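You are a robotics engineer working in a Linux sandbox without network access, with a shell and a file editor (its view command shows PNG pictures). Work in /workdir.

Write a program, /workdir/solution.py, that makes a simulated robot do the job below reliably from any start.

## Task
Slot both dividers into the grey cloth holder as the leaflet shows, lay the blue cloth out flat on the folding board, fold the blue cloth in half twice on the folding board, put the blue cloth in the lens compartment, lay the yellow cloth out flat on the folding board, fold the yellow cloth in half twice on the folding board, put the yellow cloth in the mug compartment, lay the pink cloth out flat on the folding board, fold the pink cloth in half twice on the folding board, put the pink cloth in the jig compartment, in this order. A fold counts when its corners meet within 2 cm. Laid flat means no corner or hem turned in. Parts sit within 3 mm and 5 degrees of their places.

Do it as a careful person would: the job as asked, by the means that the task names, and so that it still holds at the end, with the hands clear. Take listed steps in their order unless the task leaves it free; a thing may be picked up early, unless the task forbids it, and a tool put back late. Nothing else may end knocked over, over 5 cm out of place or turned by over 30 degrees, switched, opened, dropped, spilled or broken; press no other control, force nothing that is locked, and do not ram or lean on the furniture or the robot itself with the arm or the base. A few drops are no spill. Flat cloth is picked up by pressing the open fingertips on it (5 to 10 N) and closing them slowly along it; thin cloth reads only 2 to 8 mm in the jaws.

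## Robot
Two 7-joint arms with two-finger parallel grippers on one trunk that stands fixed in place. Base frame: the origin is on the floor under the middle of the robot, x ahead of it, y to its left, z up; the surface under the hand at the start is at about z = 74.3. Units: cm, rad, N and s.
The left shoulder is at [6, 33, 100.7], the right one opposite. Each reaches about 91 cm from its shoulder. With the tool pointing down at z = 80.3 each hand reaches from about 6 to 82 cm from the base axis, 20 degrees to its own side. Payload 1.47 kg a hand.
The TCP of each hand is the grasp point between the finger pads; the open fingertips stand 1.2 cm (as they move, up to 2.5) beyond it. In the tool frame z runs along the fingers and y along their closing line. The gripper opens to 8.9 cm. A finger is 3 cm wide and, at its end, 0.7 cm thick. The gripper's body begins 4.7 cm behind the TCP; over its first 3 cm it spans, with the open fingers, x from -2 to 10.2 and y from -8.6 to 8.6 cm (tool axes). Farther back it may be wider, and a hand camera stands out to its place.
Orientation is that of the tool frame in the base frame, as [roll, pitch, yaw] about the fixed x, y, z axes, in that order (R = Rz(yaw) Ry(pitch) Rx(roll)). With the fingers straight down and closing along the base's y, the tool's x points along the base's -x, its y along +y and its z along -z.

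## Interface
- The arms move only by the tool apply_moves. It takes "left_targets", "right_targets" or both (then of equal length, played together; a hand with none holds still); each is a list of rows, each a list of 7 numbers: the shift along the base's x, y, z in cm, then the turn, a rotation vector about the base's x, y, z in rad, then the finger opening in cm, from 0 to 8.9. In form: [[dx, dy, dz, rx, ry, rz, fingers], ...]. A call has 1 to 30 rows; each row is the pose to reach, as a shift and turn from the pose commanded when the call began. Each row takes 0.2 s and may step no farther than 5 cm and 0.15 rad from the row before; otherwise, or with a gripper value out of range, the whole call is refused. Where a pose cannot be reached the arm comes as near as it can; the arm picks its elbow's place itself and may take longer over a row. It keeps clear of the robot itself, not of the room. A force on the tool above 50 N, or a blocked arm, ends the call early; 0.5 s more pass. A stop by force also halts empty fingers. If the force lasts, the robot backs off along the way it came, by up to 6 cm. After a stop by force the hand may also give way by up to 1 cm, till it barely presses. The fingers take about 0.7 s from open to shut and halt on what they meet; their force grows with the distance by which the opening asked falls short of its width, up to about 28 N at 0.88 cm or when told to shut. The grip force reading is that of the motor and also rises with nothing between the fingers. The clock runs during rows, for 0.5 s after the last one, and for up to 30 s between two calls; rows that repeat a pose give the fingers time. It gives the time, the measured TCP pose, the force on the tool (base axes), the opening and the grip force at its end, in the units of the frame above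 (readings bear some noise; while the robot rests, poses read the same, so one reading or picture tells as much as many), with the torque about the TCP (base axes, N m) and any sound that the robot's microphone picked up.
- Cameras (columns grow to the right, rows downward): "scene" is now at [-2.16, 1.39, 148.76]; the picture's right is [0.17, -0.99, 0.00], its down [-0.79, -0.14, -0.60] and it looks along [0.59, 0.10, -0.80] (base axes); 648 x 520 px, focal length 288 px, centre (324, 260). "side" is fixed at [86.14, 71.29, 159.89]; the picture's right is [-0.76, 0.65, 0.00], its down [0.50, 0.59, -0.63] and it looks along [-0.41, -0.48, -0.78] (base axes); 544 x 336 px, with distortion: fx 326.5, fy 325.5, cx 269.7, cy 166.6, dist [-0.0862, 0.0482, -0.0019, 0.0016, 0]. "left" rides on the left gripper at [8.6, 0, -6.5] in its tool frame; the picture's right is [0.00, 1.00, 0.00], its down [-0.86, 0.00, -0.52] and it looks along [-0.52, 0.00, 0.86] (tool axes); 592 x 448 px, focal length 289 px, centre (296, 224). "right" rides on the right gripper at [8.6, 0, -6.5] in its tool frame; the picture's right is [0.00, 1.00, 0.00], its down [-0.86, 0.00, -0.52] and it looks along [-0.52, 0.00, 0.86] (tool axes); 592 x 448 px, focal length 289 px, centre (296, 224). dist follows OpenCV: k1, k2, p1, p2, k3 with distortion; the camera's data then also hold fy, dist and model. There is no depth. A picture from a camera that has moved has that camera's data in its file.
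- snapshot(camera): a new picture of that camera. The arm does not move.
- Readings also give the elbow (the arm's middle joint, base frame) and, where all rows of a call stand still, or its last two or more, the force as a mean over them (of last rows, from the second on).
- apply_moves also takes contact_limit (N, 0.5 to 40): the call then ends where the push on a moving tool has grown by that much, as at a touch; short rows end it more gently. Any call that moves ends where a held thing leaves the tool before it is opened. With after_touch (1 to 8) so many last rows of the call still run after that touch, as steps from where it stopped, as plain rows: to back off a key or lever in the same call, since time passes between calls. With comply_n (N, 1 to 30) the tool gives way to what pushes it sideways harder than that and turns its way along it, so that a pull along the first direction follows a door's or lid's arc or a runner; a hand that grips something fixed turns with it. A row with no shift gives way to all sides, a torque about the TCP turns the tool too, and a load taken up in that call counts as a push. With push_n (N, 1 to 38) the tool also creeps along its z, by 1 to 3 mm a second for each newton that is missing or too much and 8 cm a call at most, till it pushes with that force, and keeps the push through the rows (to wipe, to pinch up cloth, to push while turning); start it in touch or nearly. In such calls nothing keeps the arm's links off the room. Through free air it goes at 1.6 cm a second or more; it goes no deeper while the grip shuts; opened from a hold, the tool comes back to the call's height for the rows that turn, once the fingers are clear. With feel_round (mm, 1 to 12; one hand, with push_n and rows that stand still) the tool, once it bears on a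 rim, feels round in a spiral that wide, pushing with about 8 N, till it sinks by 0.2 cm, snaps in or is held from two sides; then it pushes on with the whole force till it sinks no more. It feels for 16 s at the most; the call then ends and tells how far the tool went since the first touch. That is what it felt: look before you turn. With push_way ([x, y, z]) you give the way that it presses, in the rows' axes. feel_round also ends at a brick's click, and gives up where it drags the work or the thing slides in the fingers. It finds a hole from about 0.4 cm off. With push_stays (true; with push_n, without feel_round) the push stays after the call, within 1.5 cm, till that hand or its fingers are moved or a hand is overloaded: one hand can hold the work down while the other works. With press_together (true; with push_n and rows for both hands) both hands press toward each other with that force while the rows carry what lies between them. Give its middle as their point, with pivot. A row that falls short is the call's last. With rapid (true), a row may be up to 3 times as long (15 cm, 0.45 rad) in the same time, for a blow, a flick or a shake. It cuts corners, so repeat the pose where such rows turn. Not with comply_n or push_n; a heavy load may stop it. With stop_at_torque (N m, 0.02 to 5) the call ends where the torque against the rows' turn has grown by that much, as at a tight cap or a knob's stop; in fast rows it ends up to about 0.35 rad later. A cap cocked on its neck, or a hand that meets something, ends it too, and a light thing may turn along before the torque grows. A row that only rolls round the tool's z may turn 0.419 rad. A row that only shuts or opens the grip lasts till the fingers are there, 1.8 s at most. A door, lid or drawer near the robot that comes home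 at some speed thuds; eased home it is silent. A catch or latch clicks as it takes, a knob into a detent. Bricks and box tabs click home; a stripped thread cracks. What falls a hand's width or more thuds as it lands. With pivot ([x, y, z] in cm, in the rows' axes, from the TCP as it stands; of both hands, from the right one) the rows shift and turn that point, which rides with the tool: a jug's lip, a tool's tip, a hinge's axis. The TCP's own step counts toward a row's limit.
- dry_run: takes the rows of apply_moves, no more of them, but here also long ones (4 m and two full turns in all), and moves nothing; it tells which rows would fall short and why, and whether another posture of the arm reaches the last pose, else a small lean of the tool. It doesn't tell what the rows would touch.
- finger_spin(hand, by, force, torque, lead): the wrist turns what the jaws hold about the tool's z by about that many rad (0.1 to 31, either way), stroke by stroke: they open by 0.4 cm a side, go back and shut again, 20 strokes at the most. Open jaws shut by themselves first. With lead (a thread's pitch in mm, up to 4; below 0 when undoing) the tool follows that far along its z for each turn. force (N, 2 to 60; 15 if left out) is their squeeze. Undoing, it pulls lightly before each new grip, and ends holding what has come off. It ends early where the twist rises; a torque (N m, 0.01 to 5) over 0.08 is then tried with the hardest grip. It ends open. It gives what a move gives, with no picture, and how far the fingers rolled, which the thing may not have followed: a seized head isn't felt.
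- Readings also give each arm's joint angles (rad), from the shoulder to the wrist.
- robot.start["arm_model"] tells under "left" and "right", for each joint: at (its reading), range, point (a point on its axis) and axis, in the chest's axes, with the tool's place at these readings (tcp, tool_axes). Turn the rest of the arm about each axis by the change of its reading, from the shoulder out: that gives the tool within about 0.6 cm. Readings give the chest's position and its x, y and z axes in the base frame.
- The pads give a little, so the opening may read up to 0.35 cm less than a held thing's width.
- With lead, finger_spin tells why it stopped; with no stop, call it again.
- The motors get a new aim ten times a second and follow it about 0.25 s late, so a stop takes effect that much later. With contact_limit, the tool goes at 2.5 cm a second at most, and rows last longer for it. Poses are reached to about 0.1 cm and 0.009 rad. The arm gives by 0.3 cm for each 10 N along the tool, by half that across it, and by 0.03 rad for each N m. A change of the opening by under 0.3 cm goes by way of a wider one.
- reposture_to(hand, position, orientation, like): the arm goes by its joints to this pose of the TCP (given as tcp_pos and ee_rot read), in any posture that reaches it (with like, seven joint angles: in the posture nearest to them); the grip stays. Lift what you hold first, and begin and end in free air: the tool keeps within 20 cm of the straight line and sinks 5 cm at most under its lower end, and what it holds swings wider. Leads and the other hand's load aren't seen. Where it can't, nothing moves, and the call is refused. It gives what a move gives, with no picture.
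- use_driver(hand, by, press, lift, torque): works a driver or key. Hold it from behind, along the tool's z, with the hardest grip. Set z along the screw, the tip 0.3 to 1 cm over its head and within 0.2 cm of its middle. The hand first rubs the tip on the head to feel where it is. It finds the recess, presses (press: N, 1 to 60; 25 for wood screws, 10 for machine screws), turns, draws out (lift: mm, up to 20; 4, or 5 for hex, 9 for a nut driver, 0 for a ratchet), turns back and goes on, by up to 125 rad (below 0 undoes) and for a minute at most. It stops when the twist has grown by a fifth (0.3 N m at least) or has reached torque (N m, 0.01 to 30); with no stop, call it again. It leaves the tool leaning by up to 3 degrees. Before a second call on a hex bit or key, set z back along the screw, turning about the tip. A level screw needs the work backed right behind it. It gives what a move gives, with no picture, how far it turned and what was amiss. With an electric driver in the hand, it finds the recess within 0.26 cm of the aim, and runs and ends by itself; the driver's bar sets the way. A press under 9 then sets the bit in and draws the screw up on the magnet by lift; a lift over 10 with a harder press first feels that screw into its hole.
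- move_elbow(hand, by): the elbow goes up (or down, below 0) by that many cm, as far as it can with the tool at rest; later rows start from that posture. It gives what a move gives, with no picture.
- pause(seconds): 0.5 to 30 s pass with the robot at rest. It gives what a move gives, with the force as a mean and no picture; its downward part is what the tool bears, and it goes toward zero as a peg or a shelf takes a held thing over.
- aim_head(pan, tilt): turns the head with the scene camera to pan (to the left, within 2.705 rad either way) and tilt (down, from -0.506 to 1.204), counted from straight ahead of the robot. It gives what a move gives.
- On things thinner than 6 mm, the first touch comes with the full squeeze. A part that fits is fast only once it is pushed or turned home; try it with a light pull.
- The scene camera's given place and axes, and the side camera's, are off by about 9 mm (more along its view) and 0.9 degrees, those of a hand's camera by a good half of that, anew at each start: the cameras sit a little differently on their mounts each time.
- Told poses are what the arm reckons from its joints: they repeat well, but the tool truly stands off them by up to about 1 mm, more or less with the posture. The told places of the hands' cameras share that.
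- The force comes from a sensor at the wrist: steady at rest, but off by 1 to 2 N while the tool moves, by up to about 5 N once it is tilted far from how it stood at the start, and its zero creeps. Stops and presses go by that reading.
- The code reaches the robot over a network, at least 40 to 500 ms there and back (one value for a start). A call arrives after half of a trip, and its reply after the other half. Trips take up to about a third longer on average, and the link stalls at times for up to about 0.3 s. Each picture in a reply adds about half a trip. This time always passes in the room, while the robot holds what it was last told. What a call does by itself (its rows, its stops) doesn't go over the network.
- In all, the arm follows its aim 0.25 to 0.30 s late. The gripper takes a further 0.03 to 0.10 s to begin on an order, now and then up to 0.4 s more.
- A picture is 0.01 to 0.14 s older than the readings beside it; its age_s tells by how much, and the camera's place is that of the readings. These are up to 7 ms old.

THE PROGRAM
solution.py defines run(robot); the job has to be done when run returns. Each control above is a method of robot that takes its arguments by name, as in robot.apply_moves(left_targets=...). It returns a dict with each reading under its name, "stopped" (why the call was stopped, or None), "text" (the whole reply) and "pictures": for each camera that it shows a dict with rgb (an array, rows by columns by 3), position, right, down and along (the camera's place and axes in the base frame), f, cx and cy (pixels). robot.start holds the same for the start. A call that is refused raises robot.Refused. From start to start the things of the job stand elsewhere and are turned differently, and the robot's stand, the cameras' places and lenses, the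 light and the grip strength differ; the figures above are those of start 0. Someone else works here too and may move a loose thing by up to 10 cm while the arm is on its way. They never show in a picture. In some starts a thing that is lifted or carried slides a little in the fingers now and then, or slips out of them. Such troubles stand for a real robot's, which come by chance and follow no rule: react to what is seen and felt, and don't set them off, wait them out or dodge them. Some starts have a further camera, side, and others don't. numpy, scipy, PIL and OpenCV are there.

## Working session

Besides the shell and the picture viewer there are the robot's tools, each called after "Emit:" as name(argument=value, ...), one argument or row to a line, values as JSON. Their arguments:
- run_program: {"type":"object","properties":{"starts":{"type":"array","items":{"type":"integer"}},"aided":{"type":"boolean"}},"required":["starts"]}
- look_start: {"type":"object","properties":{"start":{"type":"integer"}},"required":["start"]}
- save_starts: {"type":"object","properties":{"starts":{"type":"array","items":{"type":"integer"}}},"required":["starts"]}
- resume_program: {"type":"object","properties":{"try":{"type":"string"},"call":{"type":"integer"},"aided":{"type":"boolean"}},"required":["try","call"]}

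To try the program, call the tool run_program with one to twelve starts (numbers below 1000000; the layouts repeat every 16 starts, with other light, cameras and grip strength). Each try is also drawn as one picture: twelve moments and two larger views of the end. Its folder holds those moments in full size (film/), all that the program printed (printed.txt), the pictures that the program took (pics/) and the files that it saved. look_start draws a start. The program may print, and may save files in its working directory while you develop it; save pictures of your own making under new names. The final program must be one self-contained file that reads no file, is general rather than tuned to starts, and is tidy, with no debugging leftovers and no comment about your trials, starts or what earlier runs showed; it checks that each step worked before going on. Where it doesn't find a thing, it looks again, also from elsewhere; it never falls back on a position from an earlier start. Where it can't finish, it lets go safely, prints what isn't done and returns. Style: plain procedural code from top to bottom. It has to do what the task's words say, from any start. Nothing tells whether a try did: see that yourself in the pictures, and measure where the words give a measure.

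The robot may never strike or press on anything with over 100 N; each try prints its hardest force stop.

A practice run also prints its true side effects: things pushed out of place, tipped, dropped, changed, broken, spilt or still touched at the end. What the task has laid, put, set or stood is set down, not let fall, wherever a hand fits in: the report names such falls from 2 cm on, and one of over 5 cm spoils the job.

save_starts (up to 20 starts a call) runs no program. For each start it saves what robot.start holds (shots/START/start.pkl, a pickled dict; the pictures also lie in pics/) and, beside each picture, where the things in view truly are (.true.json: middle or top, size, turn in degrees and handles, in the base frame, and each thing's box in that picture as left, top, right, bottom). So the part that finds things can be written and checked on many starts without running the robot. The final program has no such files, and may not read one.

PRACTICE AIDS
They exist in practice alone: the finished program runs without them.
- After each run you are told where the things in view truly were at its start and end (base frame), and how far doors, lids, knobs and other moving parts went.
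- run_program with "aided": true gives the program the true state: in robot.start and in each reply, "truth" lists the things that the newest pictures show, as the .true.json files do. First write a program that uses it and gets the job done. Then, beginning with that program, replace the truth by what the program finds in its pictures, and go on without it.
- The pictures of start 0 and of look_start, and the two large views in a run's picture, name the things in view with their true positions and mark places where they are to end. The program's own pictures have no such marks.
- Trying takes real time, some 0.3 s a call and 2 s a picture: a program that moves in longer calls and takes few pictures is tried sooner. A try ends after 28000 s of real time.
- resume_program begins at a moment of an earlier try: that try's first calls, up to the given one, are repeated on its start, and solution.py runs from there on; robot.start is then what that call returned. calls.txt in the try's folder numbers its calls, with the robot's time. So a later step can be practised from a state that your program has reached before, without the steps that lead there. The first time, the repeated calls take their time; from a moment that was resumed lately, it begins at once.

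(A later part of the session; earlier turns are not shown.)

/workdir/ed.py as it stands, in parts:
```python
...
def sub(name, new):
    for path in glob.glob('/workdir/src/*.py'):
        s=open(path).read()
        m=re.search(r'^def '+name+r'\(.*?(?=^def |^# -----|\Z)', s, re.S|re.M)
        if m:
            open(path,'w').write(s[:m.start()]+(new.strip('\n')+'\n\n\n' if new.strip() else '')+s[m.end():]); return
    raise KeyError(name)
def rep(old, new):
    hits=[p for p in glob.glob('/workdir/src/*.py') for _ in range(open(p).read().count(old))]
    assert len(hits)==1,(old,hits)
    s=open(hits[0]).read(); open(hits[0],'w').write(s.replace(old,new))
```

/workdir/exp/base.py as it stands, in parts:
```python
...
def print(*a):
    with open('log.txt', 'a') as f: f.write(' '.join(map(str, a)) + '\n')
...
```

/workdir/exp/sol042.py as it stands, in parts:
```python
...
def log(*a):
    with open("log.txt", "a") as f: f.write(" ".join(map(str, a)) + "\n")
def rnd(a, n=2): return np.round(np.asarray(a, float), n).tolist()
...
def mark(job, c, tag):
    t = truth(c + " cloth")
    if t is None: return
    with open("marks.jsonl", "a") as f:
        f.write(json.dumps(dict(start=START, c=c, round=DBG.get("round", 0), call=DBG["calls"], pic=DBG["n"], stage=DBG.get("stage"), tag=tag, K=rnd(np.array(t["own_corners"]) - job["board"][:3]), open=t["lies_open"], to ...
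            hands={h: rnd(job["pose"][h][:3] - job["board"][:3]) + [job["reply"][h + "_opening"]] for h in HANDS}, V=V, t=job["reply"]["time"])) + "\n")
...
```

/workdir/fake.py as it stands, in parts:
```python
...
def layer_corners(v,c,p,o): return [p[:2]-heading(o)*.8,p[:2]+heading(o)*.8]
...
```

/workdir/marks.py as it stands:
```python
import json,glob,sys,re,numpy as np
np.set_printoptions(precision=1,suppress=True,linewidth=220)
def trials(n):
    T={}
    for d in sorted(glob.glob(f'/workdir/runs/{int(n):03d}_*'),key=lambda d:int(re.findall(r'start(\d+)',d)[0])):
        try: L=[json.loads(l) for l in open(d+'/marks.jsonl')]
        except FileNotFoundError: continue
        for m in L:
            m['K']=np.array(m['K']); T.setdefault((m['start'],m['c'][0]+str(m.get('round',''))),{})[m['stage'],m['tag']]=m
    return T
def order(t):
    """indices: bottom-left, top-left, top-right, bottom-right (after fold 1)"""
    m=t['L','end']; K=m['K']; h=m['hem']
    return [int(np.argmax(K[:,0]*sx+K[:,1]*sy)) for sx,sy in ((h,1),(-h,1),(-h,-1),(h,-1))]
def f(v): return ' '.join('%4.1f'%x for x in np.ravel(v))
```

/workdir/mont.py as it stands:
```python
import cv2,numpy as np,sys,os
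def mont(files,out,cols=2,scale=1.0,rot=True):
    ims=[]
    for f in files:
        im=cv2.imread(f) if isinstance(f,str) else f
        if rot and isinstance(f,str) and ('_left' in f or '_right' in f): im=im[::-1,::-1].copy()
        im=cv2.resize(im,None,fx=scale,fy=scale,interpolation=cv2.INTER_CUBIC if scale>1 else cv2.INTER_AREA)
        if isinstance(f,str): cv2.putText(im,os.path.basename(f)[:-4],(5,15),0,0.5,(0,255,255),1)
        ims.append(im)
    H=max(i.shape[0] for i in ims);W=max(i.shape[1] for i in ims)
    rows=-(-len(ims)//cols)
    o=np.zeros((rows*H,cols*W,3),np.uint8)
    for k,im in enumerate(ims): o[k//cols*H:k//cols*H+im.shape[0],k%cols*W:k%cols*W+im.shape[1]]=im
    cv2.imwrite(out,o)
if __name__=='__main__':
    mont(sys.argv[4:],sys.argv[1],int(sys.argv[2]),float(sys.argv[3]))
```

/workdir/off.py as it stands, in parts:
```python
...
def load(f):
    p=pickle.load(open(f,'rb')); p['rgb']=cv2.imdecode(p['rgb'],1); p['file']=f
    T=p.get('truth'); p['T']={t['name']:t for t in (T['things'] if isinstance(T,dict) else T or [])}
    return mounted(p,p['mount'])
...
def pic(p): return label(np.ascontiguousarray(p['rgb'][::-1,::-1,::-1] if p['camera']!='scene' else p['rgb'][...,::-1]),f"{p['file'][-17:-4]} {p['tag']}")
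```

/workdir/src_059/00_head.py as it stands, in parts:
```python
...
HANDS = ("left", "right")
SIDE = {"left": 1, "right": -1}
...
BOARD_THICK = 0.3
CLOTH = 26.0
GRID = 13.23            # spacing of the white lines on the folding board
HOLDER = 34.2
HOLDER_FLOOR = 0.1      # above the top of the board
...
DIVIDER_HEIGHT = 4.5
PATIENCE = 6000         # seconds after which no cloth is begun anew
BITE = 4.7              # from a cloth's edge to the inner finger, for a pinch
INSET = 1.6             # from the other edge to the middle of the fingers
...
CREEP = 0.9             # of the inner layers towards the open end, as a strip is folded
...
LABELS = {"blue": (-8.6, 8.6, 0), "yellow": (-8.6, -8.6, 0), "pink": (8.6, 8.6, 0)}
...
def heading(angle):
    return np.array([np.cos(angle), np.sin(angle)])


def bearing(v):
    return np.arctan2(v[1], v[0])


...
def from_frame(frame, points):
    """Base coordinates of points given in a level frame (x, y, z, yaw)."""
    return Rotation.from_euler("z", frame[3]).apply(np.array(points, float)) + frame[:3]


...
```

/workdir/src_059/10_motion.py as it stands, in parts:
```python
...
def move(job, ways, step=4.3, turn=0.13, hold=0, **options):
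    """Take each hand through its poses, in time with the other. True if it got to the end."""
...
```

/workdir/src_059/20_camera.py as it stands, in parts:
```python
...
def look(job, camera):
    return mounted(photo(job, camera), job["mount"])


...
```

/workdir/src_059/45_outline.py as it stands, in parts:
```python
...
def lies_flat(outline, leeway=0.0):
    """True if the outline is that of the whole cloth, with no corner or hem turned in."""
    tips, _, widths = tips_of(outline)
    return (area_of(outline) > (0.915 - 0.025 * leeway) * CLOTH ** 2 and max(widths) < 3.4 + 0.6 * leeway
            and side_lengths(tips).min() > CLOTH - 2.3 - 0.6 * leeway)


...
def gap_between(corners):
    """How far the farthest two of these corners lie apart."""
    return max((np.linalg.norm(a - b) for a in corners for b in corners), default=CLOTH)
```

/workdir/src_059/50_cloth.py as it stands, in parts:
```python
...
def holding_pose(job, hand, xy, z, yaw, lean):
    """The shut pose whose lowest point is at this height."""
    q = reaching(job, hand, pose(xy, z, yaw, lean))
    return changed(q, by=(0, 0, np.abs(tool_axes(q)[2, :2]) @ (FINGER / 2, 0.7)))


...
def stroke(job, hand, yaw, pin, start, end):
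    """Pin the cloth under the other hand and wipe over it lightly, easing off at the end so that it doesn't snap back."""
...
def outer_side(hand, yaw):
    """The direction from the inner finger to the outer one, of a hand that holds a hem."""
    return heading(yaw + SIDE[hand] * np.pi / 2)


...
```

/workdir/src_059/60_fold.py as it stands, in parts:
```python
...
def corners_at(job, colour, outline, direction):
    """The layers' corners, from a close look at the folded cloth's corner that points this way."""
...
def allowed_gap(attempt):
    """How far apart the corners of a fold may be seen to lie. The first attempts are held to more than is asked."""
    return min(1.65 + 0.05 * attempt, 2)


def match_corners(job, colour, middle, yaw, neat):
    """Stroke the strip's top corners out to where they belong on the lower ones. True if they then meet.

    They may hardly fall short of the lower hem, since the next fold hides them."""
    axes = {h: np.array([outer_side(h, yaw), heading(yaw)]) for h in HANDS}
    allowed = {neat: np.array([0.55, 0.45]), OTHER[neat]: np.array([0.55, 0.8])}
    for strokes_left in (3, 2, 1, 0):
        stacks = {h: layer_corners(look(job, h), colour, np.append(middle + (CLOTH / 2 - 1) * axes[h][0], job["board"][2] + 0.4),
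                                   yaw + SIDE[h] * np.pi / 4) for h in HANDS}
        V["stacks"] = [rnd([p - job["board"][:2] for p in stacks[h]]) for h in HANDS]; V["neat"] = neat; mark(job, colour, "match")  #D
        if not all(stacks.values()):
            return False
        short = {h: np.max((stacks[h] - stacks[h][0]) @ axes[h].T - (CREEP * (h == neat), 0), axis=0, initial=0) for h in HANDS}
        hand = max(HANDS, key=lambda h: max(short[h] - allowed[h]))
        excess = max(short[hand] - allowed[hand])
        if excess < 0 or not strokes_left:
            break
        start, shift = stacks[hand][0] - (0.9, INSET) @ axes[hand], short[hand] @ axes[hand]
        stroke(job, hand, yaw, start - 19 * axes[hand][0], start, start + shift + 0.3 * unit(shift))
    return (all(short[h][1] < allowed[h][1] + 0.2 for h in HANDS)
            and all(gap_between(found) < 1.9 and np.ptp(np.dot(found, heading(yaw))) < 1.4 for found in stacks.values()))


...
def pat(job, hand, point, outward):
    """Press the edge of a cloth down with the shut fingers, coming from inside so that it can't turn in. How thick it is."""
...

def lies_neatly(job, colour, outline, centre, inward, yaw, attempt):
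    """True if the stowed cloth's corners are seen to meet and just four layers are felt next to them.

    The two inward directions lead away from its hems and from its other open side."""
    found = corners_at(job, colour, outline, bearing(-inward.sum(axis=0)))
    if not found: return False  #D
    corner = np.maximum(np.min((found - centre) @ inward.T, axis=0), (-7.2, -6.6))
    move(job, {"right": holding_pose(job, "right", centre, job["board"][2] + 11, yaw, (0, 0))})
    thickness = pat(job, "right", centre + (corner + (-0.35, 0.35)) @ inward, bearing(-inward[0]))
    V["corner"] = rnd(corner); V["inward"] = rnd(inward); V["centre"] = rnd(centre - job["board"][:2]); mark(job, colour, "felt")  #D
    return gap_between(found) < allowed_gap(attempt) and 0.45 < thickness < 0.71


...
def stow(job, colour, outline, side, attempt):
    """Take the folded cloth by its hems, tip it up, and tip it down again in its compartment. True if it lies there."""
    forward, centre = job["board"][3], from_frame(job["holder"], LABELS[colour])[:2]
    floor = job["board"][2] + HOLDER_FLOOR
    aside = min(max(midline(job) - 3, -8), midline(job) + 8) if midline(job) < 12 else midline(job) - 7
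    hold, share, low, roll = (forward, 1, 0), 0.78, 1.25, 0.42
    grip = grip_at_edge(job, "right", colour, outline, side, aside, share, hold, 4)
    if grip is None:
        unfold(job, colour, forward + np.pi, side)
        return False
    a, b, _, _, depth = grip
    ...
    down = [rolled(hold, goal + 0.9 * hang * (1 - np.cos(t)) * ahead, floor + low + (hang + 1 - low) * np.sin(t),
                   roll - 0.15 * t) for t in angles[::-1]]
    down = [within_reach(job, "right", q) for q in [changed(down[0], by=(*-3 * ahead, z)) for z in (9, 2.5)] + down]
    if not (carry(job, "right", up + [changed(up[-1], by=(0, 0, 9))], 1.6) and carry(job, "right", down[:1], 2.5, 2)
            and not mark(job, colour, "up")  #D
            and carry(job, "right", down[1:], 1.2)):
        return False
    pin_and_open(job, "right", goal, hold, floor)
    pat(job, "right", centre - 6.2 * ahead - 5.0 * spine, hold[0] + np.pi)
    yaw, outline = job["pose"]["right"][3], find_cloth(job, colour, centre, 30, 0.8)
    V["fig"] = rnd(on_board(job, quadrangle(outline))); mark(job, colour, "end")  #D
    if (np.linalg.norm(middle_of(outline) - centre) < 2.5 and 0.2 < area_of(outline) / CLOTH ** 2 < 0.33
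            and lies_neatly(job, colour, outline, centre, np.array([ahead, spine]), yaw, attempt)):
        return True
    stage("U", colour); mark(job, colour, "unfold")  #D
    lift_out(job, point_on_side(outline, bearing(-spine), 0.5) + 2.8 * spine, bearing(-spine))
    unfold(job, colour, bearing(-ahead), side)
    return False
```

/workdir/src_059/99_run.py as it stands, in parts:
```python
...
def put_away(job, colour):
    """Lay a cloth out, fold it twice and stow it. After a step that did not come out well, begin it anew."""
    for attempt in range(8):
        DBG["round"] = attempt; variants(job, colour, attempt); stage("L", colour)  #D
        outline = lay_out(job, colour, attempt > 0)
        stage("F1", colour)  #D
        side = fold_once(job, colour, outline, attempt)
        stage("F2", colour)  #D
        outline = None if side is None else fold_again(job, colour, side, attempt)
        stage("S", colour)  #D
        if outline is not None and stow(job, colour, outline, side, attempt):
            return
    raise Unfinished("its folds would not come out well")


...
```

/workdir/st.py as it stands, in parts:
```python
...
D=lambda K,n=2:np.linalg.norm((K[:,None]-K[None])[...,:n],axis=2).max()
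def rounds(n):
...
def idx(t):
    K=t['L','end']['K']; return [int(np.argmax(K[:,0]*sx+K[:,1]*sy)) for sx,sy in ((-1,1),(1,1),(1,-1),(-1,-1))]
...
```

```bash
cd /workdir && cat > d52.py <<'E'
from off import *
from st import rounds,idx,D
ims=[]
for n,names in ((59,('278b0','278y1','280y0','285b2','285b3')),(57,('261b0',)),(56,('255y1','247y0'))):
  for name,L,t in rounds(n):
    if name not in names: continue
    i=idx(t); neat=t['F1','match']['V']['neat']; i=i if neat=='left' else i[::-1]
    s=name+' '+neat[0]
    for m in L:
        if m['stage']=='F2' or (m['stage'],m['tag'])==('F1','end'):
            K=m['K'][i]
            if m['tag'] in ('gap','shoved'): continue
            s+='\n   %-8s K1-K0 %s K2-K3 %s K3-K0 %s'%(m['tag'],(K[1]-K[0]).round(1),(K[2]-K[3]).round(1),(K[3]-K[0]).round(1))
    print(s)
    if n==59 and name[:3]=='278' or n==57:
      for key in (('F2','ready'),('F2','apex'),('F2','end'),('F2','gap'),('S','gap')):
        if key in t: ims.append(cv2.resize(pic(load(f"runs/0{n}_start{name[:3]}/p{t[key]['pic']:03d}.pkl")),None,fx=.66,fy=.66))
        else: ims.append(0*ims[-1])
mont(ims,'view/a.png',5,1)
E
python3 d52.py
```

```text
278b0 r
   end      K1-K0 [0.7 0.9 0.2] K2-K3 [ 0.5 -0.1  0.2] K3-K0 [-2. 26.  0.]
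   ready    K1-K0 [ 0.5 -0.8  1.2] K2-K3 [-0.2 -0.5  0.2] K3-K0 [25.4 -0.3  1.6]
   pinched  K1-K0 [ 1.9 -0.4 -1.8] K2-K3 [-0.3 -0.5  0.2] K3-K0 [25.1 -0.7 -1.6]
   apex     K1-K0 [ 0.   0.3 -3.8] K2-K3 [-0.2 -0.5  0.2] K3-K0 [ 13.9  -0.1 -11.9]
   held     K1-K0 [-1.3  0.2 -3.8] K2-K3 [-0.2 -0.5  0.2] K3-K0 [ 3.7  0.  -4.4]
   out      K1-K0 [-4.2  0.7 -1.1] K2-K3 [-0.1 -0.6  0.3] K3-K0 [ 0.8  0.3 -2.1]
   pat      K1-K0 [-4.3  1.7  0.7] K2-K3 [ 0.  -0.5  0.1] K3-K0 [ 0.7  0.4 -0.2]
   end      K1-K0 [-4.3  1.7  0.1] K2-K3 [-0.1 -0.5  0.3] K3-K0 [ 0.8  0.6 -0.9]
278y1 r
   end      K1-K0 [0.1 1.6 0. ] K2-K3 [ 0.5 -0.2  0.2] K3-K0 [-1.4 25.9 -0.3]
   ready    K1-K0 [ 1.5  0.1 -0.1] K2-K3 [-0.2 -0.3  0.2] K3-K0 [25.8 -0.5  0.1]
   pinched  K1-K0 [ 1.2 -1.7 -1.2] K2-K3 [-0.2 -0.3  0.1] K3-K0 [24.3 -3.1 -1. ]
   apex     K1-K0 [-0.2 -1.  -3.8] K2-K3 [-0.3 -0.3  0.1] K3-K0 [ 14.1  -1.3 -11.7]
   held     K1-K0 [-1.2 -2.7 -2.9] K2-K3 [-0.2 -0.3  0.2] K3-K0 [ 4.8 -2.4 -4.9]
   out      K1-K0 [-3.9 -0.7  0.3] K2-K3 [-0.2 -0.3  0.3] K3-K0 [ 0.9 -0.3 -1.9]
   pat      K1-K0 [-3.2 -0.6  1.7] K2-K3 [-0.1 -0.2  0.1] K3-K0 [ 0.8 -0.1 -0.2]
   end      K1-K0 [-3.9 -0.4  1.3] K2-K3 [-0.1 -0.2  0.3] K3-K0 [ 0.7  0.1 -0.5]
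280y0 r
   end      K1-K0 [0.7 0.1 0.4] K2-K3 [ 0.3 -0.2  0.3] K3-K0 [-0.7 25.9  0.2]
   ready    K1-K0 [-0.1 -0.7  0.6] K2-K3 [-0.2 -0.3  0.5] K3-K0 [25.5  0.4  1.3]
   pinched  K1-K0 [ 0.2 -0.6  0.2] K2-K3 [-0.7 -0.7  0.3] K3-K0 [25.4 -0.2 -0.3]
   apex     K1-K0 [ 1.  -1.2  0.2] K2-K3 [-0.7 -0.7  0.3] K3-K0 [ 15.6  -0.5 -10.8]
   held     K1-K0 [ 0.4 -0.2  0.3] K2-K3 [-0.7 -0.8  0. ] K3-K0 [ 2.5  0.8 -3. ]
   out      K1-K0 [ 2.9  1.  -0.8] K2-K3 [-0.6 -0.8  0. ] K3-K0 [ 1.2  0.3 -0.9]
   pat      K1-K0 [ 3.1  0.8 -0.3] K2-K3 [-0.7 -0.8  0.1] K3-K0 [ 1.2  0.5 -0.3]
   end      K1-K0 [ 2.9  0.9 -0.8] K2-K3 [-0.7 -0.7  0. ] K3-K0 [ 1.2  0.4 -0.5]
285b2 l
   end      K1-K0 [ 0.4 -0.8  0. ] K2-K3 [1.  0.1 0. ] K3-K0 [  0.8 -25.9   0. ]
   ready    K1-K0 [0.3 0.3 0.8] K2-K3 [-0.1  1.2  0. ] K3-K0 [24.7 -1.2  2.1]
   pinched  K1-K0 [-0.2 -1.2  3.4] K2-K3 [-0.2  1.1  0. ] K3-K0 [24.7 -1.2  2.2]
   apex     K1-K0 [10.8 -1.6 11.2] K2-K3 [-0.1  1.2  0. ] K3-K0 [25.5 -1.4  0.2]
   held     K1-K0 [13.5 -3.9  4.2] K2-K3 [-0.1  1.3  0. ] K3-K0 [17.5 -3.9  0.3]
   out      K1-K0 [14.  -3.2  2.8] K2-K3 [-0.2  1.4  0. ] K3-K0 [17.5 -4.1  0.1]
   pat      K1-K0 [15.2 -3.9  1.2] K2-K3 [-0.2  1.4 -0.1] K3-K0 [17.6 -3.7  0.4]
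   end      K1-K0 [15.5 -3.9  2.4] K2-K3 [-0.3  1.5 -0.1] K3-K0 [17.6 -3.8  0.2]
285b3 r
   end      K1-K0 [-0.8  0.9 -0.1] K2-K3 [ 0.8 -2.   1.3] K3-K0 [-3.5 24.9 -0.4]
   ready    K1-K0 [0.5 1.2 0.8] K2-K3 [-2.  -0.2  1. ] K3-K0 [25.   0.4  1.8]
   pinched  K1-K0 [ 0.8 -0.1  3.6] K2-K3 [-2.  -0.2  1. ] K3-K0 [24.2 -1.1  1.2]
   pinched  K1-K0 [0.9 1.3 4.6] K2-K3 [-2.  -0.2  1. ] K3-K0 [23.4 -0.9  0.3]
   apex     K1-K0 [4.3 2.3 2.2] K2-K3 [-2.  -0.2  1. ] K3-K0 [ 14.5  -0.6 -10.3]
   held     K1-K0 [4.  2.8 0. ] K2-K3 [-2.  -0.2  1. ] K3-K0 [ 4.2 -0.1 -3.2]
   out      K1-K0 [ 1.4  1.5 -1.8] K2-K3 [-2.3 -0.3  0.4] K3-K0 [ 0.8  0.2 -3. ]
   pat      K1-K0 [ 0.4  1.3 -0.1] K2-K3 [-2.7  0.2  0.1] K3-K0 [-0.1 -0.4 -0.3]
   end      K1-K0 [ 0.6  1.8 -0.8] K2-K3 [-2.5  0.1  0.2] K3-K0 [ 0.   0.2 -1.2]
261b0 l
   end      K1-K0 [ 0.1 -1.4  0.2] K2-K3 [-0.1 -0.2  0.1] K3-K0 [  0.2 -25.8   0.3]
   ready    K1-K0 [0.9 0.  1.3] K2-K3 [0.2 0.  0.1] K3-K0 [25.2  0.5  2. ]
   pinched  K1-K0 [ 1.8  0.1 -1.5] K2-K3 [ 0.2 -0.1  0.1] K3-K0 [24.5  1.1 -1.1]
   apex     K1-K0 [-0.4 -0.7 -3. ] K2-K3 [ 0.2 -0.1  0.1] K3-K0 [ 13.    0.1 -11.1]
   held     K1-K0 [-1.6 -0.6 -2.4] K2-K3 [0.2 0.  0.2] K3-K0 [ 3.   0.  -3.6]
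   out      K1-K0 [-3.4 -0.1 -0.9] K2-K3 [0.2 0.1 0.2] K3-K0 [ 1.1 -0.1 -1.5]
   pat      K1-K0 [-3.5 -0.1  0.4] K2-K3 [0.3 0.  0.1] K3-K0 [ 0.8 -0.1 -0.2]
   end      K1-K0 [-3.4 -0.2 -0.1] K2-K3 [0.3 0.  0.2] K3-K0 [ 0.9 -0.3 -0.7]
247y0 l
   end      K1-K0 [ 0.3 -0.3  0.1] K2-K3 [-1.9  1.8  0.4] K3-K0 [ -1.  -25.9   0. ]
   ready    K1-K0 [0.  0.3 0.8] K2-K3 [-1.7 -2.   0.4] K3-K0 [25.3  0.1  1.5]
   pinched  K1-K0 [1.4 1.7 1.7] K2-K3 [-1.7 -1.9  0.4] K3-K0 [25.4  1.1 -0.1]
   apex     K1-K0 [3.1 1.4 0.9] K2-K3 [-1.7 -1.9  0.4] K3-K0 [ 14.9   0.9 -10.2]
   held     K1-K0 [ 1.8  0.4 -0.5] K2-K3 [-1.7 -1.9  0.4] K3-K0 [ 2.   0.4 -3. ]
   out      K1-K0 [ 1.3  0.3 -0.6] K2-K3 [-1.9 -2.   0.2] K3-K0 [ 0.8  0.2 -0.7]
   pat      K1-K0 [1.3 0.2 0.2] K2-K3 [-1.9 -1.9  0. ] K3-K0 [ 0.8  0.1 -0.5]
   end      K1-K0 [ 1.4  0.1 -0.6] K2-K3 [-1.9 -2.   0.2] K3-K0 [ 0.8  0.  -0.7]
255y1 l
   end      K1-K0 [-1.6 -2.5  0.8] K2-K3 [ 0.1 -0.3  0.1] K3-K0 [ -3.1 -25.6   0. ]
   ready    K1-K0 [ 2.6 -1.2  1.1] K2-K3 [0.3 0.1 0.1] K3-K0 [25.5  0.1  0.6]
   pinched  K1-K0 [3.2 0.1 0.4] K2-K3 [-0.3  0.6  0.1] K3-K0 [25.2  1.6 -0.3]
   apex     K1-K0 [ 1.1 -0.4 -3. ] K2-K3 [-0.3  0.6  0.1] K3-K0 [ 13.8   0.6 -12.2]
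   held     K1-K0 [-0.9 -0.5 -2.9] K2-K3 [-0.3  0.6  0.1] K3-K0 [ 3.3  0.1 -4.6]
   out      K1-K0 [-1.9 -1.  -1.7] K2-K3 [-0.3  0.6  0.1] K3-K0 [ 1.8 -0.2 -2.8]
   pat      K1-K0 [-1.8 -1.2  0.6] K2-K3 [-0.4  0.5  0.4] K3-K0 [ 1.7 -0.5 -0.1]
   end      K1-K0 [-2.5 -1.2 -0.3] K2-K3 [-0.2  0.6  0.2] K3-K0 [ 1.1 -0.5 -1.3]
```

View /workdir/view/a.png

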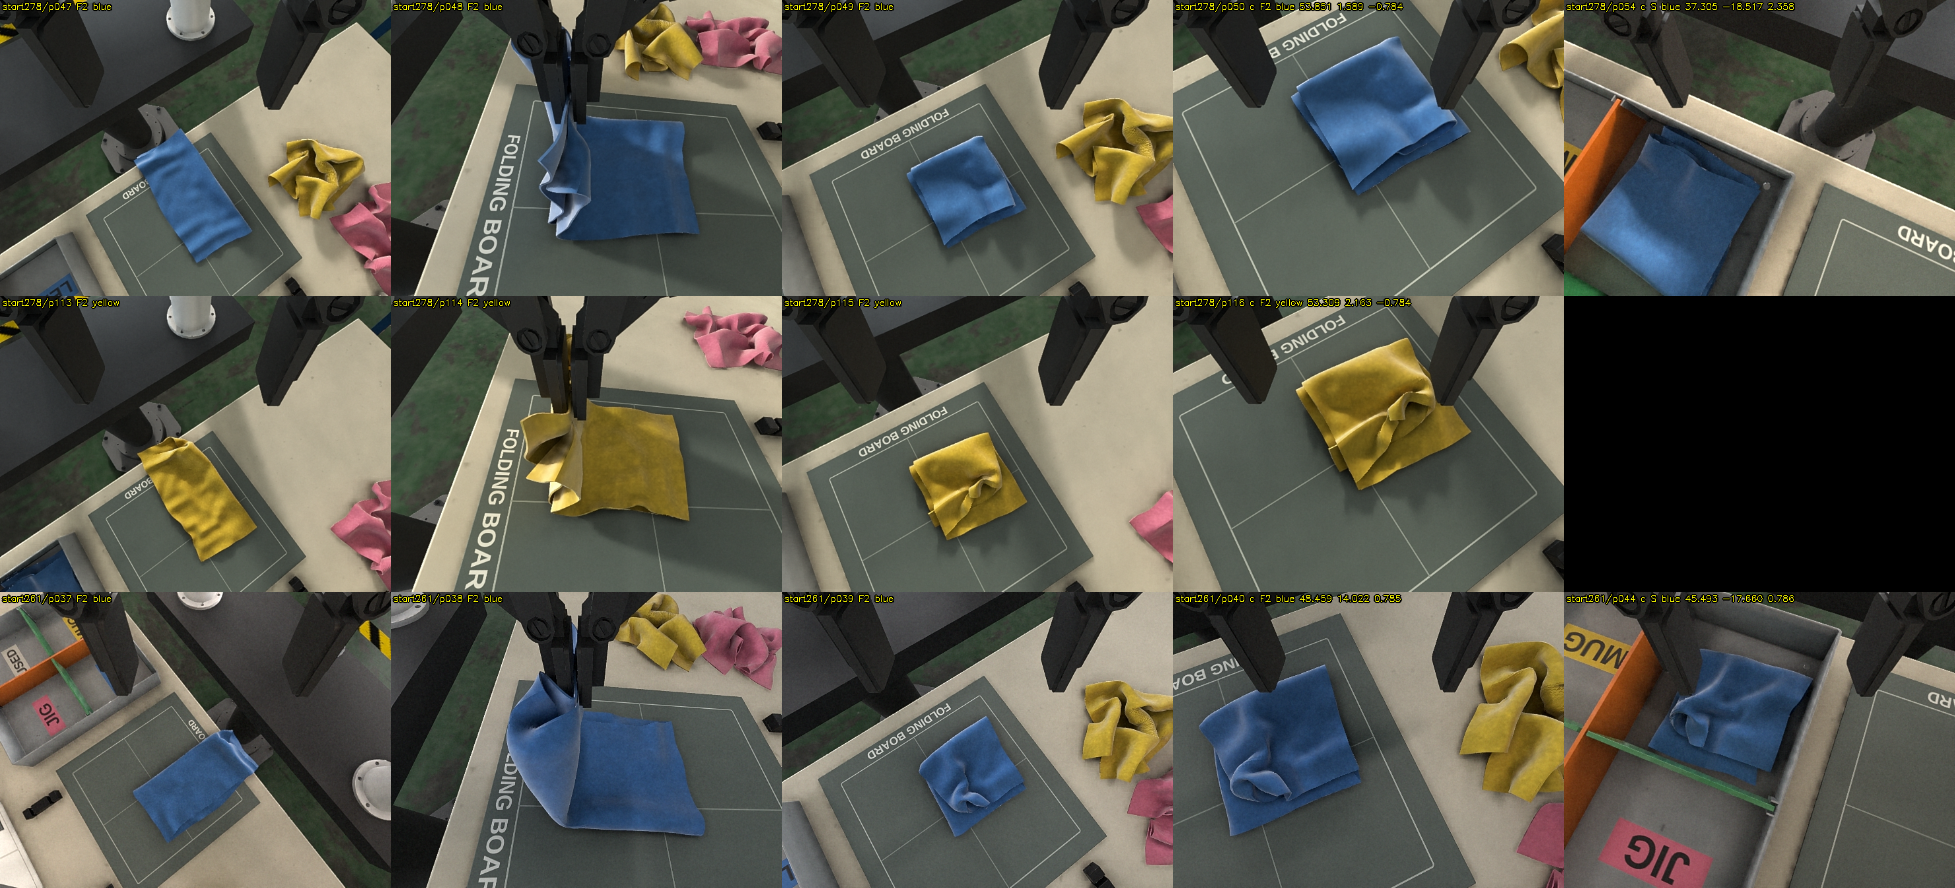

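```bash
cd /workdir && python3 - <<'E'
from st import *
for name,L,t in rounds(59):
    M=[m for m in L if m['tag']=='match']
    if len(M)<3: continue
    i=idx(t); ne=int(M[0]['V']['neat']=='right'); s=name
    for m in M:
        K=m['K'][i]; tr=[(K[1]-K[0])[:2],(K[2]-K[3])[:2]*[1,-1]]
        s+=' | %4.1f %4.1f; %4.1f %4.1f'%(*tr[ne],*tr[1-ne])
    print(s)
X=[]
for n in (56,57,59):
  for name,L,t in rounds(n):
    M=[m for m in L if m['tag']=='match']
    if not M: continue
    i=idx(t); ne=int(M[0]['V']['neat']=='right'); K=M[0]['K'][i]; tr=[(K[1]-K[0])[:2],(K[2]-K[3])[:2]*[1,-1]]
    V=M[0]['V']; h=np.array(V['seen_left'])-V['seen_right']
    X.append([*tr[ne],*tr[1-ne],ne,abs(h[0])])
X=np.array(X); X=X[np.abs(X[:,:4]).max(axis=1)<3]
for ne in (0,1):
    Y=X[X[:,4]==ne]; print(ne,len(Y),np.median(Y,axis=0).round(2),Y.std(axis=0).round(2),[np.polyfit(Y[:,5],Y[:,k],1).round(2) for k in (0,2)])
E
```

```text
272b1 |  2.2 -2.7;  0.5 -0.1 |  1.9 -1.8;  0.2  0.9 |  1.6 -2.1;  0.1  1.0 |  1.4 -1.8;  0.1  1.0
273y0 |  1.5 -0.5; -0.3 -0.9 |  1.3 -0.4; -0.3 -0.5 |  1.3 -0.3; -0.3 -0.3
273y1 |  1.1 -3.4; -0.9  0.9 |  1.2 -1.6; -0.9  1.0 |  1.2 -1.5;  0.1  0.8
273y2 | -1.0 -0.4;  0.1 -1.0 | -1.0 -0.4;  0.2 -1.0 | -1.1 -0.3;  0.2 -0.9 | -1.1 -0.3;  0.2 -0.9
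274b0 |  1.3 -2.0; -1.0  0.4 |  0.5 -0.2; -1.0  0.2 |  0.4 -0.2; -1.0  0.2 |  0.5 -0.2; -1.0  0.2
274b1 |  0.3 -2.6; -1.7  0.7 | -0.2 -2.5; -2.0  1.9 |  2.0 -2.9;  3.2 -3.6 |  2.6 -4.4;  3.8 -3.4
274y0 |  0.1 -1.0;  0.0 -2.8 |  0.4 -1.4; -1.1 -1.5 |  0.6 -1.5; -0.9 -1.3 |  0.9 -1.8; -0.7 -0.8
275p0 |  0.2 -0.6;  0.9 -1.4 |  0.2 -1.1;  1.0 -1.4 |  0.4 -1.3;  0.9 -1.2 |  0.5 -1.3;  1.1 -0.2
276b1 | -1.4 -0.1;  0.0 -1.1 | -1.3 -0.2; -0.6  0.1 | -1.3 -0.2; -0.6  0.0 | -1.3 -0.2; -0.6  0.0
276p0 |  0.2 -0.7;  0.6 -1.9 |  0.3 -1.2;  0.5 -1.3 |  0.8 -1.7;  0.1 -1.3 |  0.9 -1.7;  0.1 -0.3
280y1 |  0.6 -1.1; -0.8 -0.2 |  0.6 -1.1; -0.8 -0.1 |  0.7 -1.1; -0.9 -0.1 |  0.7 -1.1; -0.8 -0.0
281b2 |  0.7 -1.4; -1.1  0.4 |  0.8 -1.3; -1.1  0.4 |  0.9 -1.2; -1.2  0.4 |  1.0 -1.2; -1.2  0.5
281p0 |  0.9 -2.1; -0.9  0.1 |  0.8 -1.4; -0.8  0.2 |  0.8 -1.4; -0.7  0.3
282p0 |  0.5 -1.2;  0.1 -0.8 |  0.6 -1.9; -0.2 -0.8 |  0.7 -2.1;  0.0 -1.0 |  1.0 -2.3;  0.1 -0.8
282p1 |  1.7 -1.2; -0.2 -2.7 |  1.6 -1.3; -1.2  0.7 |  1.7 -1.2; -1.0  0.6 |  1.6 -1.3; -1.0  0.4
283b0 |  0.8 -1.7; -0.5  0.6 |  1.1 -1.7; -0.6  1.6 |  1.1 -1.8; -0.7  1.6 |  1.2 -1.7; -0.7  1.5
285b2 |  0.2 -0.7;  1.2 -1.6 |  0.3 -0.7;  1.2 -1.6 |  0.2 -0.7;  1.2 -1.5 |  0.4 -0.8;  1.0 -0.1
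285b3 | -0.7 -0.9;  0.2 -1.7 | -0.7 -0.9;  0.6 -2.2 | -0.7 -0.8;  0.8 -2.1 | -0.8 -0.9;  0.8 -2.0
0 65 [ 0.6 -1.2  0.1 -0.1  0.   0.6] [0.8 0.6 0.8 0.7 0.  0.8] [array([-0.2,  0.7]), array([-0.1,  0.1])]
1 68 [ 0.3 -1.   0.2 -0.6  1.   1.1] [0.7 0.6 0.6 0.7 0.  1.1] [array([-0.2,  0.6]), array([-0.2,  0.6])]
```

```bash
cd /workdir && python3 - <<'E'
from st import *
import collections
R=collections.defaultdict(list)
for n in (53,54,55,56,57,59):
  for name,L,t in rounds(n):
    P=[m for m in L if m['stage']=='S' and m['tag']=='pat']
    if not P or ('S','end') not in t: continue
    s=L[0]['start']; log=open(f'runs/0{n}_start{s}/log.txt').read().split('\n')
    lv=[eval(re.search(r'r (\[.*?\])',l).group(1)) for l in log if 'survey>touch_down' in l and '| r ' in l][-1]
    q=[eval(re.search(r'r (\[.*?\])',l).group(1)) for l in log if l.startswith('  #%d ['%P[0]['call'])][0]
    R[s%16].append('%s%s %.2f(l%.2f z%.2f) D%.1f'%(s,name[3],q[2]-lv[2],np.hypot(*q[4:6]),lv[2]-74.3,D(t['S','end']['K'])))
for k in sorted(R): print(k,' | '.join(R[k]).replace('l0.00 ','').replace('l0.01 ','').replace('0.','.'))
E
```

```text
0 224b .59(z-.03) D1.4 | 240b .55(z-.01) D1.6 | 240y .62(z-.01) D2.3 | 256b .57(z.01) D1.7 | 256b .56(z.01) D1.8 | 256y .66(z.01) D1.6 | 256p .56(z.01) D1.9 | 256p .59(z.01) D1.8 | 272b .54(z.03) D1.7
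1 209b .62(z-.04) D.5 | 209y .59(z-.04) D2.7 | 209y .68(z-.04) D4.1 | 225b .56(z.05) D1.6 | 241b .60(z-.02) D1.1 | 241y .55(z-.02) D3.4 | 241p .62(z-.02) D1.7 | 273b .65(z-.02) D.9 | 273y .61(z-.02) D1.6
2 210b .36(z-.04) D2.7 | 226b .65(z.02) D2.2 | 226y .60(z.02) D2.5 | 242b .59(z-.01) D1.1 | 242y .60(z-.01) D1.1 | 242p .59(z-.01) D.8 | 258b .50(z-.02) D1.9 | 258b .56(z-.02) D1.2 | 274b .58(z-.01) D1.1
3 259b .55(z.00) D1.9 | 259y .60(z.00) D.8 | 259p .59(z.00) D1.4 | 275b .61(z-.01) D1.4 | 275y .59(z-.01) D1.7 | 275p .56(z-.01) D1.3
4 228b .58(z.00) D1.0 | 228y .60(z.00) D1.5 | 228p .59(z.00) D1.6 | 228p .61(z.00) D1.6 | 244b .61(z.02) D1.5 | 244y .58(z.02) D2.4 | 244y .55(z.02) D3.4 | 260b .63(z-.02) D1.3 | 260y .61(z-.02) D1.6 | 260p .62(z-.02) D1.2 | 276b .57(z-.04) D2.0 | 276b .56(z-.04) D1.6 | 276y .64(z-.04) D.9 | 276p .61(z-.04) D1.1
5 213b .57(z.01) D1.5 | 213y .53(z.01) D1.8 | 213p .54(z.01) D.9 | 229b .44(z-.03) D2.3 | 229b .57(z-.03) D.7 | 229y 1.37(z-.03) D2.5 | 245b .67(z-.02) D2.2 | 245y .61(z-.02) D.9 | 245p .60(z-.02) D1.3 | 261b .71(z.00) D4.9 | 261b .58(z.00) D2.1 | 261b .65(z.00) D2.3 | 261y .61(z.00) D2.4
6 214b .60(z-.04) D1.6 | 214y .65(z-.04) D1.1 | 214p .59(z-.04) D1.4 | 230b .58(z.01) D1.0 | 230y .53(z.01) D3.5 | 230p .66(z.01) D1.1 | 246b .62(z.00) D1.5 | 246y .55(z.00) D1.9 | 246p .61(z.00) D.6 | 278b .63(z-.04) D5.5 | 278y .46(z-.04) D1.8 | 278y .53(z-.04) D1.4
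7 215b .55(z-.04) D1.3 | 215y .57(z-.04) D1.5 | 215p .54(z-.04) D2.1 | 231b .61(z-.02) D.8 | 231b .49(z-.02) D2.1 | 247b .61(z-.01) D.4 | 247y .62(z-.01) D3.1 | 263b .57(z-.03) D1.7 | 279b .56(z.02) D.9 | 279y .58(z.02) D1.0 | 279p .59(z.02) D1.8
8 280b .57(z.01) D1.0 | 280y .55(z.01) D1.4 | 280p .58(z.01) D.9
9 217b .61(z.01) D1.8 | 217y .62(z.01) D2.4 | 217p .52(z.01) D2.1 | 249b .57(z-.02) D1.7 | 281b .58(z.01) D2.0 | 281b .50(z.01) D1.4 | 281y .56(z.01) D1.2
10 234b .56(z.00) D1.1 | 234y .47(z.00) D3.1 | 266b .63(z-.04) D1.3 | 266y .79(z-.04) D2.9 | 266p .57(z-.04) D2.4 | 282b .57(z-.02) D1.0 | 282y .61(z-.02) D1.2 | 282p .59(z-.02) D1.3
11 219b .56(z-.07) D1.3 | 219y .66(z-.07) D1.9 | 251b .63(z-.07) D2.1 | 251y .68(z-.07) D1.8 | 283b .64(z-.02) D1.8 | 283y .63(z-.02) D.6 | 283p .65(z-.02) D.6
13 221b .58(z.02) D1.0 | 221y .53(z.02) D1.1 | 221p .49(z.02) D2.0 | 253b .48(z.01) D2.7 | 253b .55(z.01) D1.4 | 269b .56(z-.06) D2.3 | 269y .55(z-.06) D2.1 | 285b .60(z-.02) D1.6
14 222b .49(z.02) D1.7 | 222y .47(z.02) D1.7 | 222p .31(z.02) D2.7 | 238b .63(z-.01) D1.1 | 238y .61(z-.01) D2.6 | 254b .66(z-.02) D2.2 | 270b .60(z-.06) D1.1
15 223b .58(z-.02) D1.4 | 223y .62(z-.02) D.7 | 223p .58(z-.02) D.8 | 239b .57(z.01) D1.1 | 239y .56(z.01) D1.1 | 239p .59(z.01) D1.2 | 239p .62(z.01) D2.1 | 255b .59(z-.01) D1.5 | 255y .93(z-.01) D3.3 | 255y .62(z-.01) D3.7 | 255p .60(z-.01) D1.5 | 271b .60(z-.04) D.9 | 271y .59(z-.04) D1.6 | 271p .64(z-.04) D.9
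```

```bash
cd /workdir && python3 - <<'E'
from ed import *
sub('match_corners','''
def match_corners(job, colour, middle, yaw, neat):
    """Stroke the strip's top corners out to where they belong on the lower ones. True if they then meet.

    They may hardly fall short of the lower hem, since the next fold hides them."""
    outward = {h: outer_side(h, yaw) for h in HANDS}
    for strokes_left in (3, 2, 1, 0):
        places = {h: np.append(middle + (CLOTH / 2 - 1) * outward[h], job["board"][2] + 0.4) for h in HANDS}
        stacks = {h: layer_corners(look(job, h), colour, places[h], yaw + SIDE[h] * np.pi / 4) for h in HANDS}
        V["stacks"] = [rnd([p - job["board"][:2] for p in stacks[h]]) for h in HANDS]; V["neat"] = neat; mark(job, colour, "match")  #D
        if not all(stacks.values()):
            return False
        short = {h: max((stacks[h] - stacks[h][0]) @ outward[h]) - CREEP * (h == neat) for h in HANDS}
        hand = max(HANDS, key=short.get)
        if short[hand] < (0.55 if strokes_left > 1 else 1.0) or not strokes_left:
            break
        start = stacks[hand][0] - 0.9 * outward[hand] - INSET * heading(yaw)
        stroke(job, hand, yaw, start - 19 * outward[hand], start, start + (short[hand] + 0.3) * outward[hand])
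    return all(gap_between(found) < 1.9 and np.ptp(np.dot(found, heading(yaw))) < 1.4
               and max((found - found[0]) @ heading(yaw)) < (0.65 if h == neat else 1.25) for h, found in stacks.items())
''')
sub('lies_neatly','''
def corners_meet(job, colour, outline, inward, yaw, attempt):
    """True if the stowed cloth's corners are seen to meet and just four layers are felt beside them, with this yaw.

    The two inward directions lead away from its hems and from its other open side."""
    centre = compartment(job, colour)
    found = corners_at(job, colour, outline, bearing(-inward.sum(axis=0)))
    if gap_between(found) > allowed_gap(attempt):
        return False
    corner = np.maximum(np.min((found - centre) @ inward.T, axis=0), (-7.2, -6.6))      # clear of the walls
    move(job, {"right": holding_pose(job, "right", centre, job["board"][2] + 11, yaw, (0, 0))})
    thickness = pat(job, "right", centre + (corner + (-0.35, 0.35)) @ inward, bearing(-inward[0]))
    V["corner"] = rnd(corner); V["inward"] = rnd(inward); V["centre"] = rnd(centre - job["board"][:2]); mark(job, colour, "felt")  #D
    return abs(thickness / LAYER - 4) < 0.55 + 0.05 * attempt
''')
rep('''def corners_meet(job,''','''def compartment(job, colour):
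    return from_frame(job["holder"], LABELS[colour])[:2]


def corners_meet(job,''')
rep('''job["board"][3], from_frame(job["holder"], LABELS[colour])[:2]''','''job["board"][3], compartment(job, colour)''')
rep('''    pat(job, "right", centre - 6.2''','''    thickness = pat(job, "right", centre - 6.2''')
rep('''            and lies_neatly(job, colour, outline, centre, np.array([ahead, spine]), yaw, attempt)):''',
'''            and abs(thickness / LAYER - 4) < 0.8 + 0.05 * attempt
            and corners_meet(job, colour, outline, np.array([ahead, spine]), yaw, attempt)):''')
rep('CLOTH = 26.0\n','CLOTH = 26.0\nLAYER = 0.146           # thickness of a cloth under a light touch\n')
rep('PATIENCE = 6000 ','PATIENCE = 7200 ')
rep('min(1.65 + 0.05 * attempt, 2)','min(1.65 + 0.05 * attempt, 1.9)')
rep('max(widths) < 3.4 + 0.6 * leeway','max(widths) < 3.1 + 0.9 * leeway')
rep('for attempt in range(8):','for attempt in range(10):')
E
grep -n "^def " src/60_fold.py | tr '\n' ' ' | cut -c1-900; python3 fin.py
```

```text
3:def corner_in_view(job, hand, colour, guess, outward): 12:def lower_hem(job, colour, leeway): 27:def corners_at(job, colour, outline, direction): 37:def allowed_gap(attempt): 42:def match_corners(job, colour, middle, yaw, neat): 63:def fold_once(job, colour, outline, attempt): 90:def unfold(job, colour, hems, side): 102:def rolled(hold, xy, z, roll, opening=0.0): 112:def scoop(job, hand, point, hold, depth, thickness): 144:def grip_at_edge(job, hand, colour, outline, side, aside, share, hold, layers): 180:def carry(job, hand, way, step, hold=0): 189:def slip_out(job, hand, goal, hold, z, roll, travel): 199:def pin_and_open(job, hand, goal, hold, floor): 212:def pat(job, hand, point, outward): 225:def compartment(job, colour): 229:def corners_meet(job, colour,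 outline, inward, yaw, attempt): 244:def midline(job): 249:def fold_again(job, colour, side, attempt): 289:def stow(job, colour, 
undefined set() unused set()
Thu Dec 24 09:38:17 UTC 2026
[(1248, 128), (1458, 129), (1514, 126), (1529, 127), (1559, 134), (1690, 129), (1694, 128), (1813, 135), (1861, 126)] 1962
```

```bash
cd /workdir && awk 'length>120{print NR": "$0}' solution.py; grep -n "#" solution.py | grep -v "^[0-9]*:# ---" | sed -n '24,60p' | cut -c1-170
```

```text
355:     maps = [cv2.GaussianBlur(np.minimum(resample(view, lines, points)[0], 0.12), (0, 0), 1.2)[::2, ::2] for points in grids]
784:     solid = [sum(resample(view, colourfulness(view, colour), middle + side * patch)[0].mean(axis=0).min() for view in views)
790:     """Lower the open fingers on both sides of a divider, to the grip or the ground, and shut them. True if they hold it."""
804:     """Bring a fallen divider on to the board; or, if the fingers have no room beside it, slide it away from the walls."""
814:         return max(np.linalg.norm((point - job["shoulder"][hand])[:2]), 66) + abs(offset) / 6 + SIDE[hand] - 9 * room(point)
820:         press = pose(point, point[2] + height / 2, wrapped(yaw + np.pi / 2, azimuth(job, hand, point), np.pi), opening=4)
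823:     grip = pose(point, point[2] - min(height / 2 + 1.1, 2.6 - height / 2), wrapped(yaw, azimuth(job, hand, point), np.pi),
826:         move(job, {hand: within_reach(job, hand, changed(swung(job["pose"][hand], point, level), by=(0, 0, 5)))}, step=1)
832:     """One hand lifts the flat divider and tips it halfway up; the other takes its top edge and stands it on the board."""
1021:     """For the four corners of a spread cloth: their tips, the ways they point and how wide they are 1 cm from the tip."""
1025:     return tips, diagonals, [np.ptp(cross(outline[(tip - outline) @ way < 1], way)) for tip, way in zip(tips, diagonals)]
1247:     """Pin the cloth under the other hand and wipe over it lightly, easing off at the end so that it doesn't snap back."""
1248:     if set_down(job, {h: reaching(job, h, pose(xy, ground(job, xy), yaw)) for h, xy in ((OTHER[hand], pin), (hand, start))}, 2):
1407:     return resample(view, cloth_share(view, colour), level_grid(point - 1, point + 1, job["board"][2], 2))[0].mean() > 0.5
1458:     """Pinch the cloth with each hand, the inner finger staying put, and raise it a little. Unless both hold it, it is let go."""
1513:     """Set the pinches down with their flaps trailing outward. In turn one hand pins the cloth, the other flattens it."""
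1514:     steer_hem(job, middle, yaw, apart, [(0, 0.3, height + 1.4, 0.9), (1.6, 0, height + 0.5, 0.4), (0, 0, height + 0.35, 0.4)])
1529:     """Hold the cloth up and draw the hands apart by the spare length, or till its hem is taut. How far apart they are then."""
1559:         way = [changed(job["pose"][hand], opening=w, by=(*w / 2 * outward, roll * w / 2 - drawn_back(w), 0, *(roll - 0.12) * outward))
1578:     """The edge by which to spread the cloth, or None. One within reach has a favour; so has one that runs along the whim."""
1585:     """Work on the cloth, which may have been folded before, till it lies flat and square on the board. Its outline then."""
1604:         elif area < 0.55 and (stalls % 6 == 5 or folded and not stalls and fills(outline, (CLOTH, CLOTH / 2 - 0.5), 2.6)):
1635:     """The middle and yaw of the hem ahead of the hands, and the hand at its flatter end. None if it is curled or askew."""
1678:                and max((found - found[0]) @ heading(yaw)) < (0.65 if h == neat else 1.25) for h, found in stacks.items())
1690:     draw_out(job, apart, [(4, HANG + 4), (15, HANG + 4), (15, HANG - 1), (7, HANG - 5.5), (-8, 7), (-5, 10.5), (-2, 10), (1, 6)])
1694:         swivel(job, find_cloth(job, colour, job["board"][:2]), np.pi / (1 + attempt % 2))      # curling corners are better held
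1698:     lay_hem(job, middle - (INSET - 0.4) * heading(yaw) - 0.1 * outer_side(neat, yaw), yaw, apart, 0.35, [OTHER[neat], neat])
1761:     Gives the cloth's corners, with the two that droop reckoned from the far ones, and the depth of the grip, or None."""
1813:     way = [rolled(hold, goal + (0.2 - w) * ahead, z - 0.3 * w / (w + 0.7), 0.3 / (w + 0.7), w) for w in (0.5, 0.5, 0.5, 1.2, 1.9, 2.6)]
1819:     """Press the edge of a cloth down with the shut fingers, coming from inside so that it can't turn in. How thick it is."""
1861:     grip = fills(outline, (CLOTH, CLOTH / 2), 3.6) and grip_at_edge(job, "left", colour, outline, side, aside, share, hold, 2)
52:HOOK_ROLLS = (0.34, 0.26, 0.19, 0.14, 0.1, 0.07, 0.045, 0.02, 0, -0.03)     # of a hand that feels for the top layer
53:DIP = 0.11              # tilt at which a divider's first end goes into its slot
54:SLOTS = {"green": np.pi / 2, "orange": 0.0}     # in the leaflet's order, as yaw in the holder
55:NOTCH = {"green": 1, "orange": -1}              # up or down
56:SEARCH_PLACES = [(0, 0, 0), (0, 32, 0), (20, 32, 0), (0, 55, 0), (0, -37, 0), (20, 0, 0)]       # round the board
59:TINTS = {"blue": (-1, 0, 1), "yellow": (0.4, 0.6, -1.2), "pink": (1, -1.5, 0.5)}      # weights of red, green, blue
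570:    if colour == "orange":      # its glow tints the table and the dark rack
1694:        swivel(job, find_cloth(job, colour, job["board"][:2]), np.pi / (1 + attempt % 2))      # curling corners are better held
1752:            take([(depth - 0.2, 1.4)], 2.4, step=0.3, hold=2)       # a hem that stands on edge props the fingers apart
1842:    corner = np.maximum(np.min((found - centre) @ inward.T, axis=0), (-7.2, -6.6))      # clear of the walls
```

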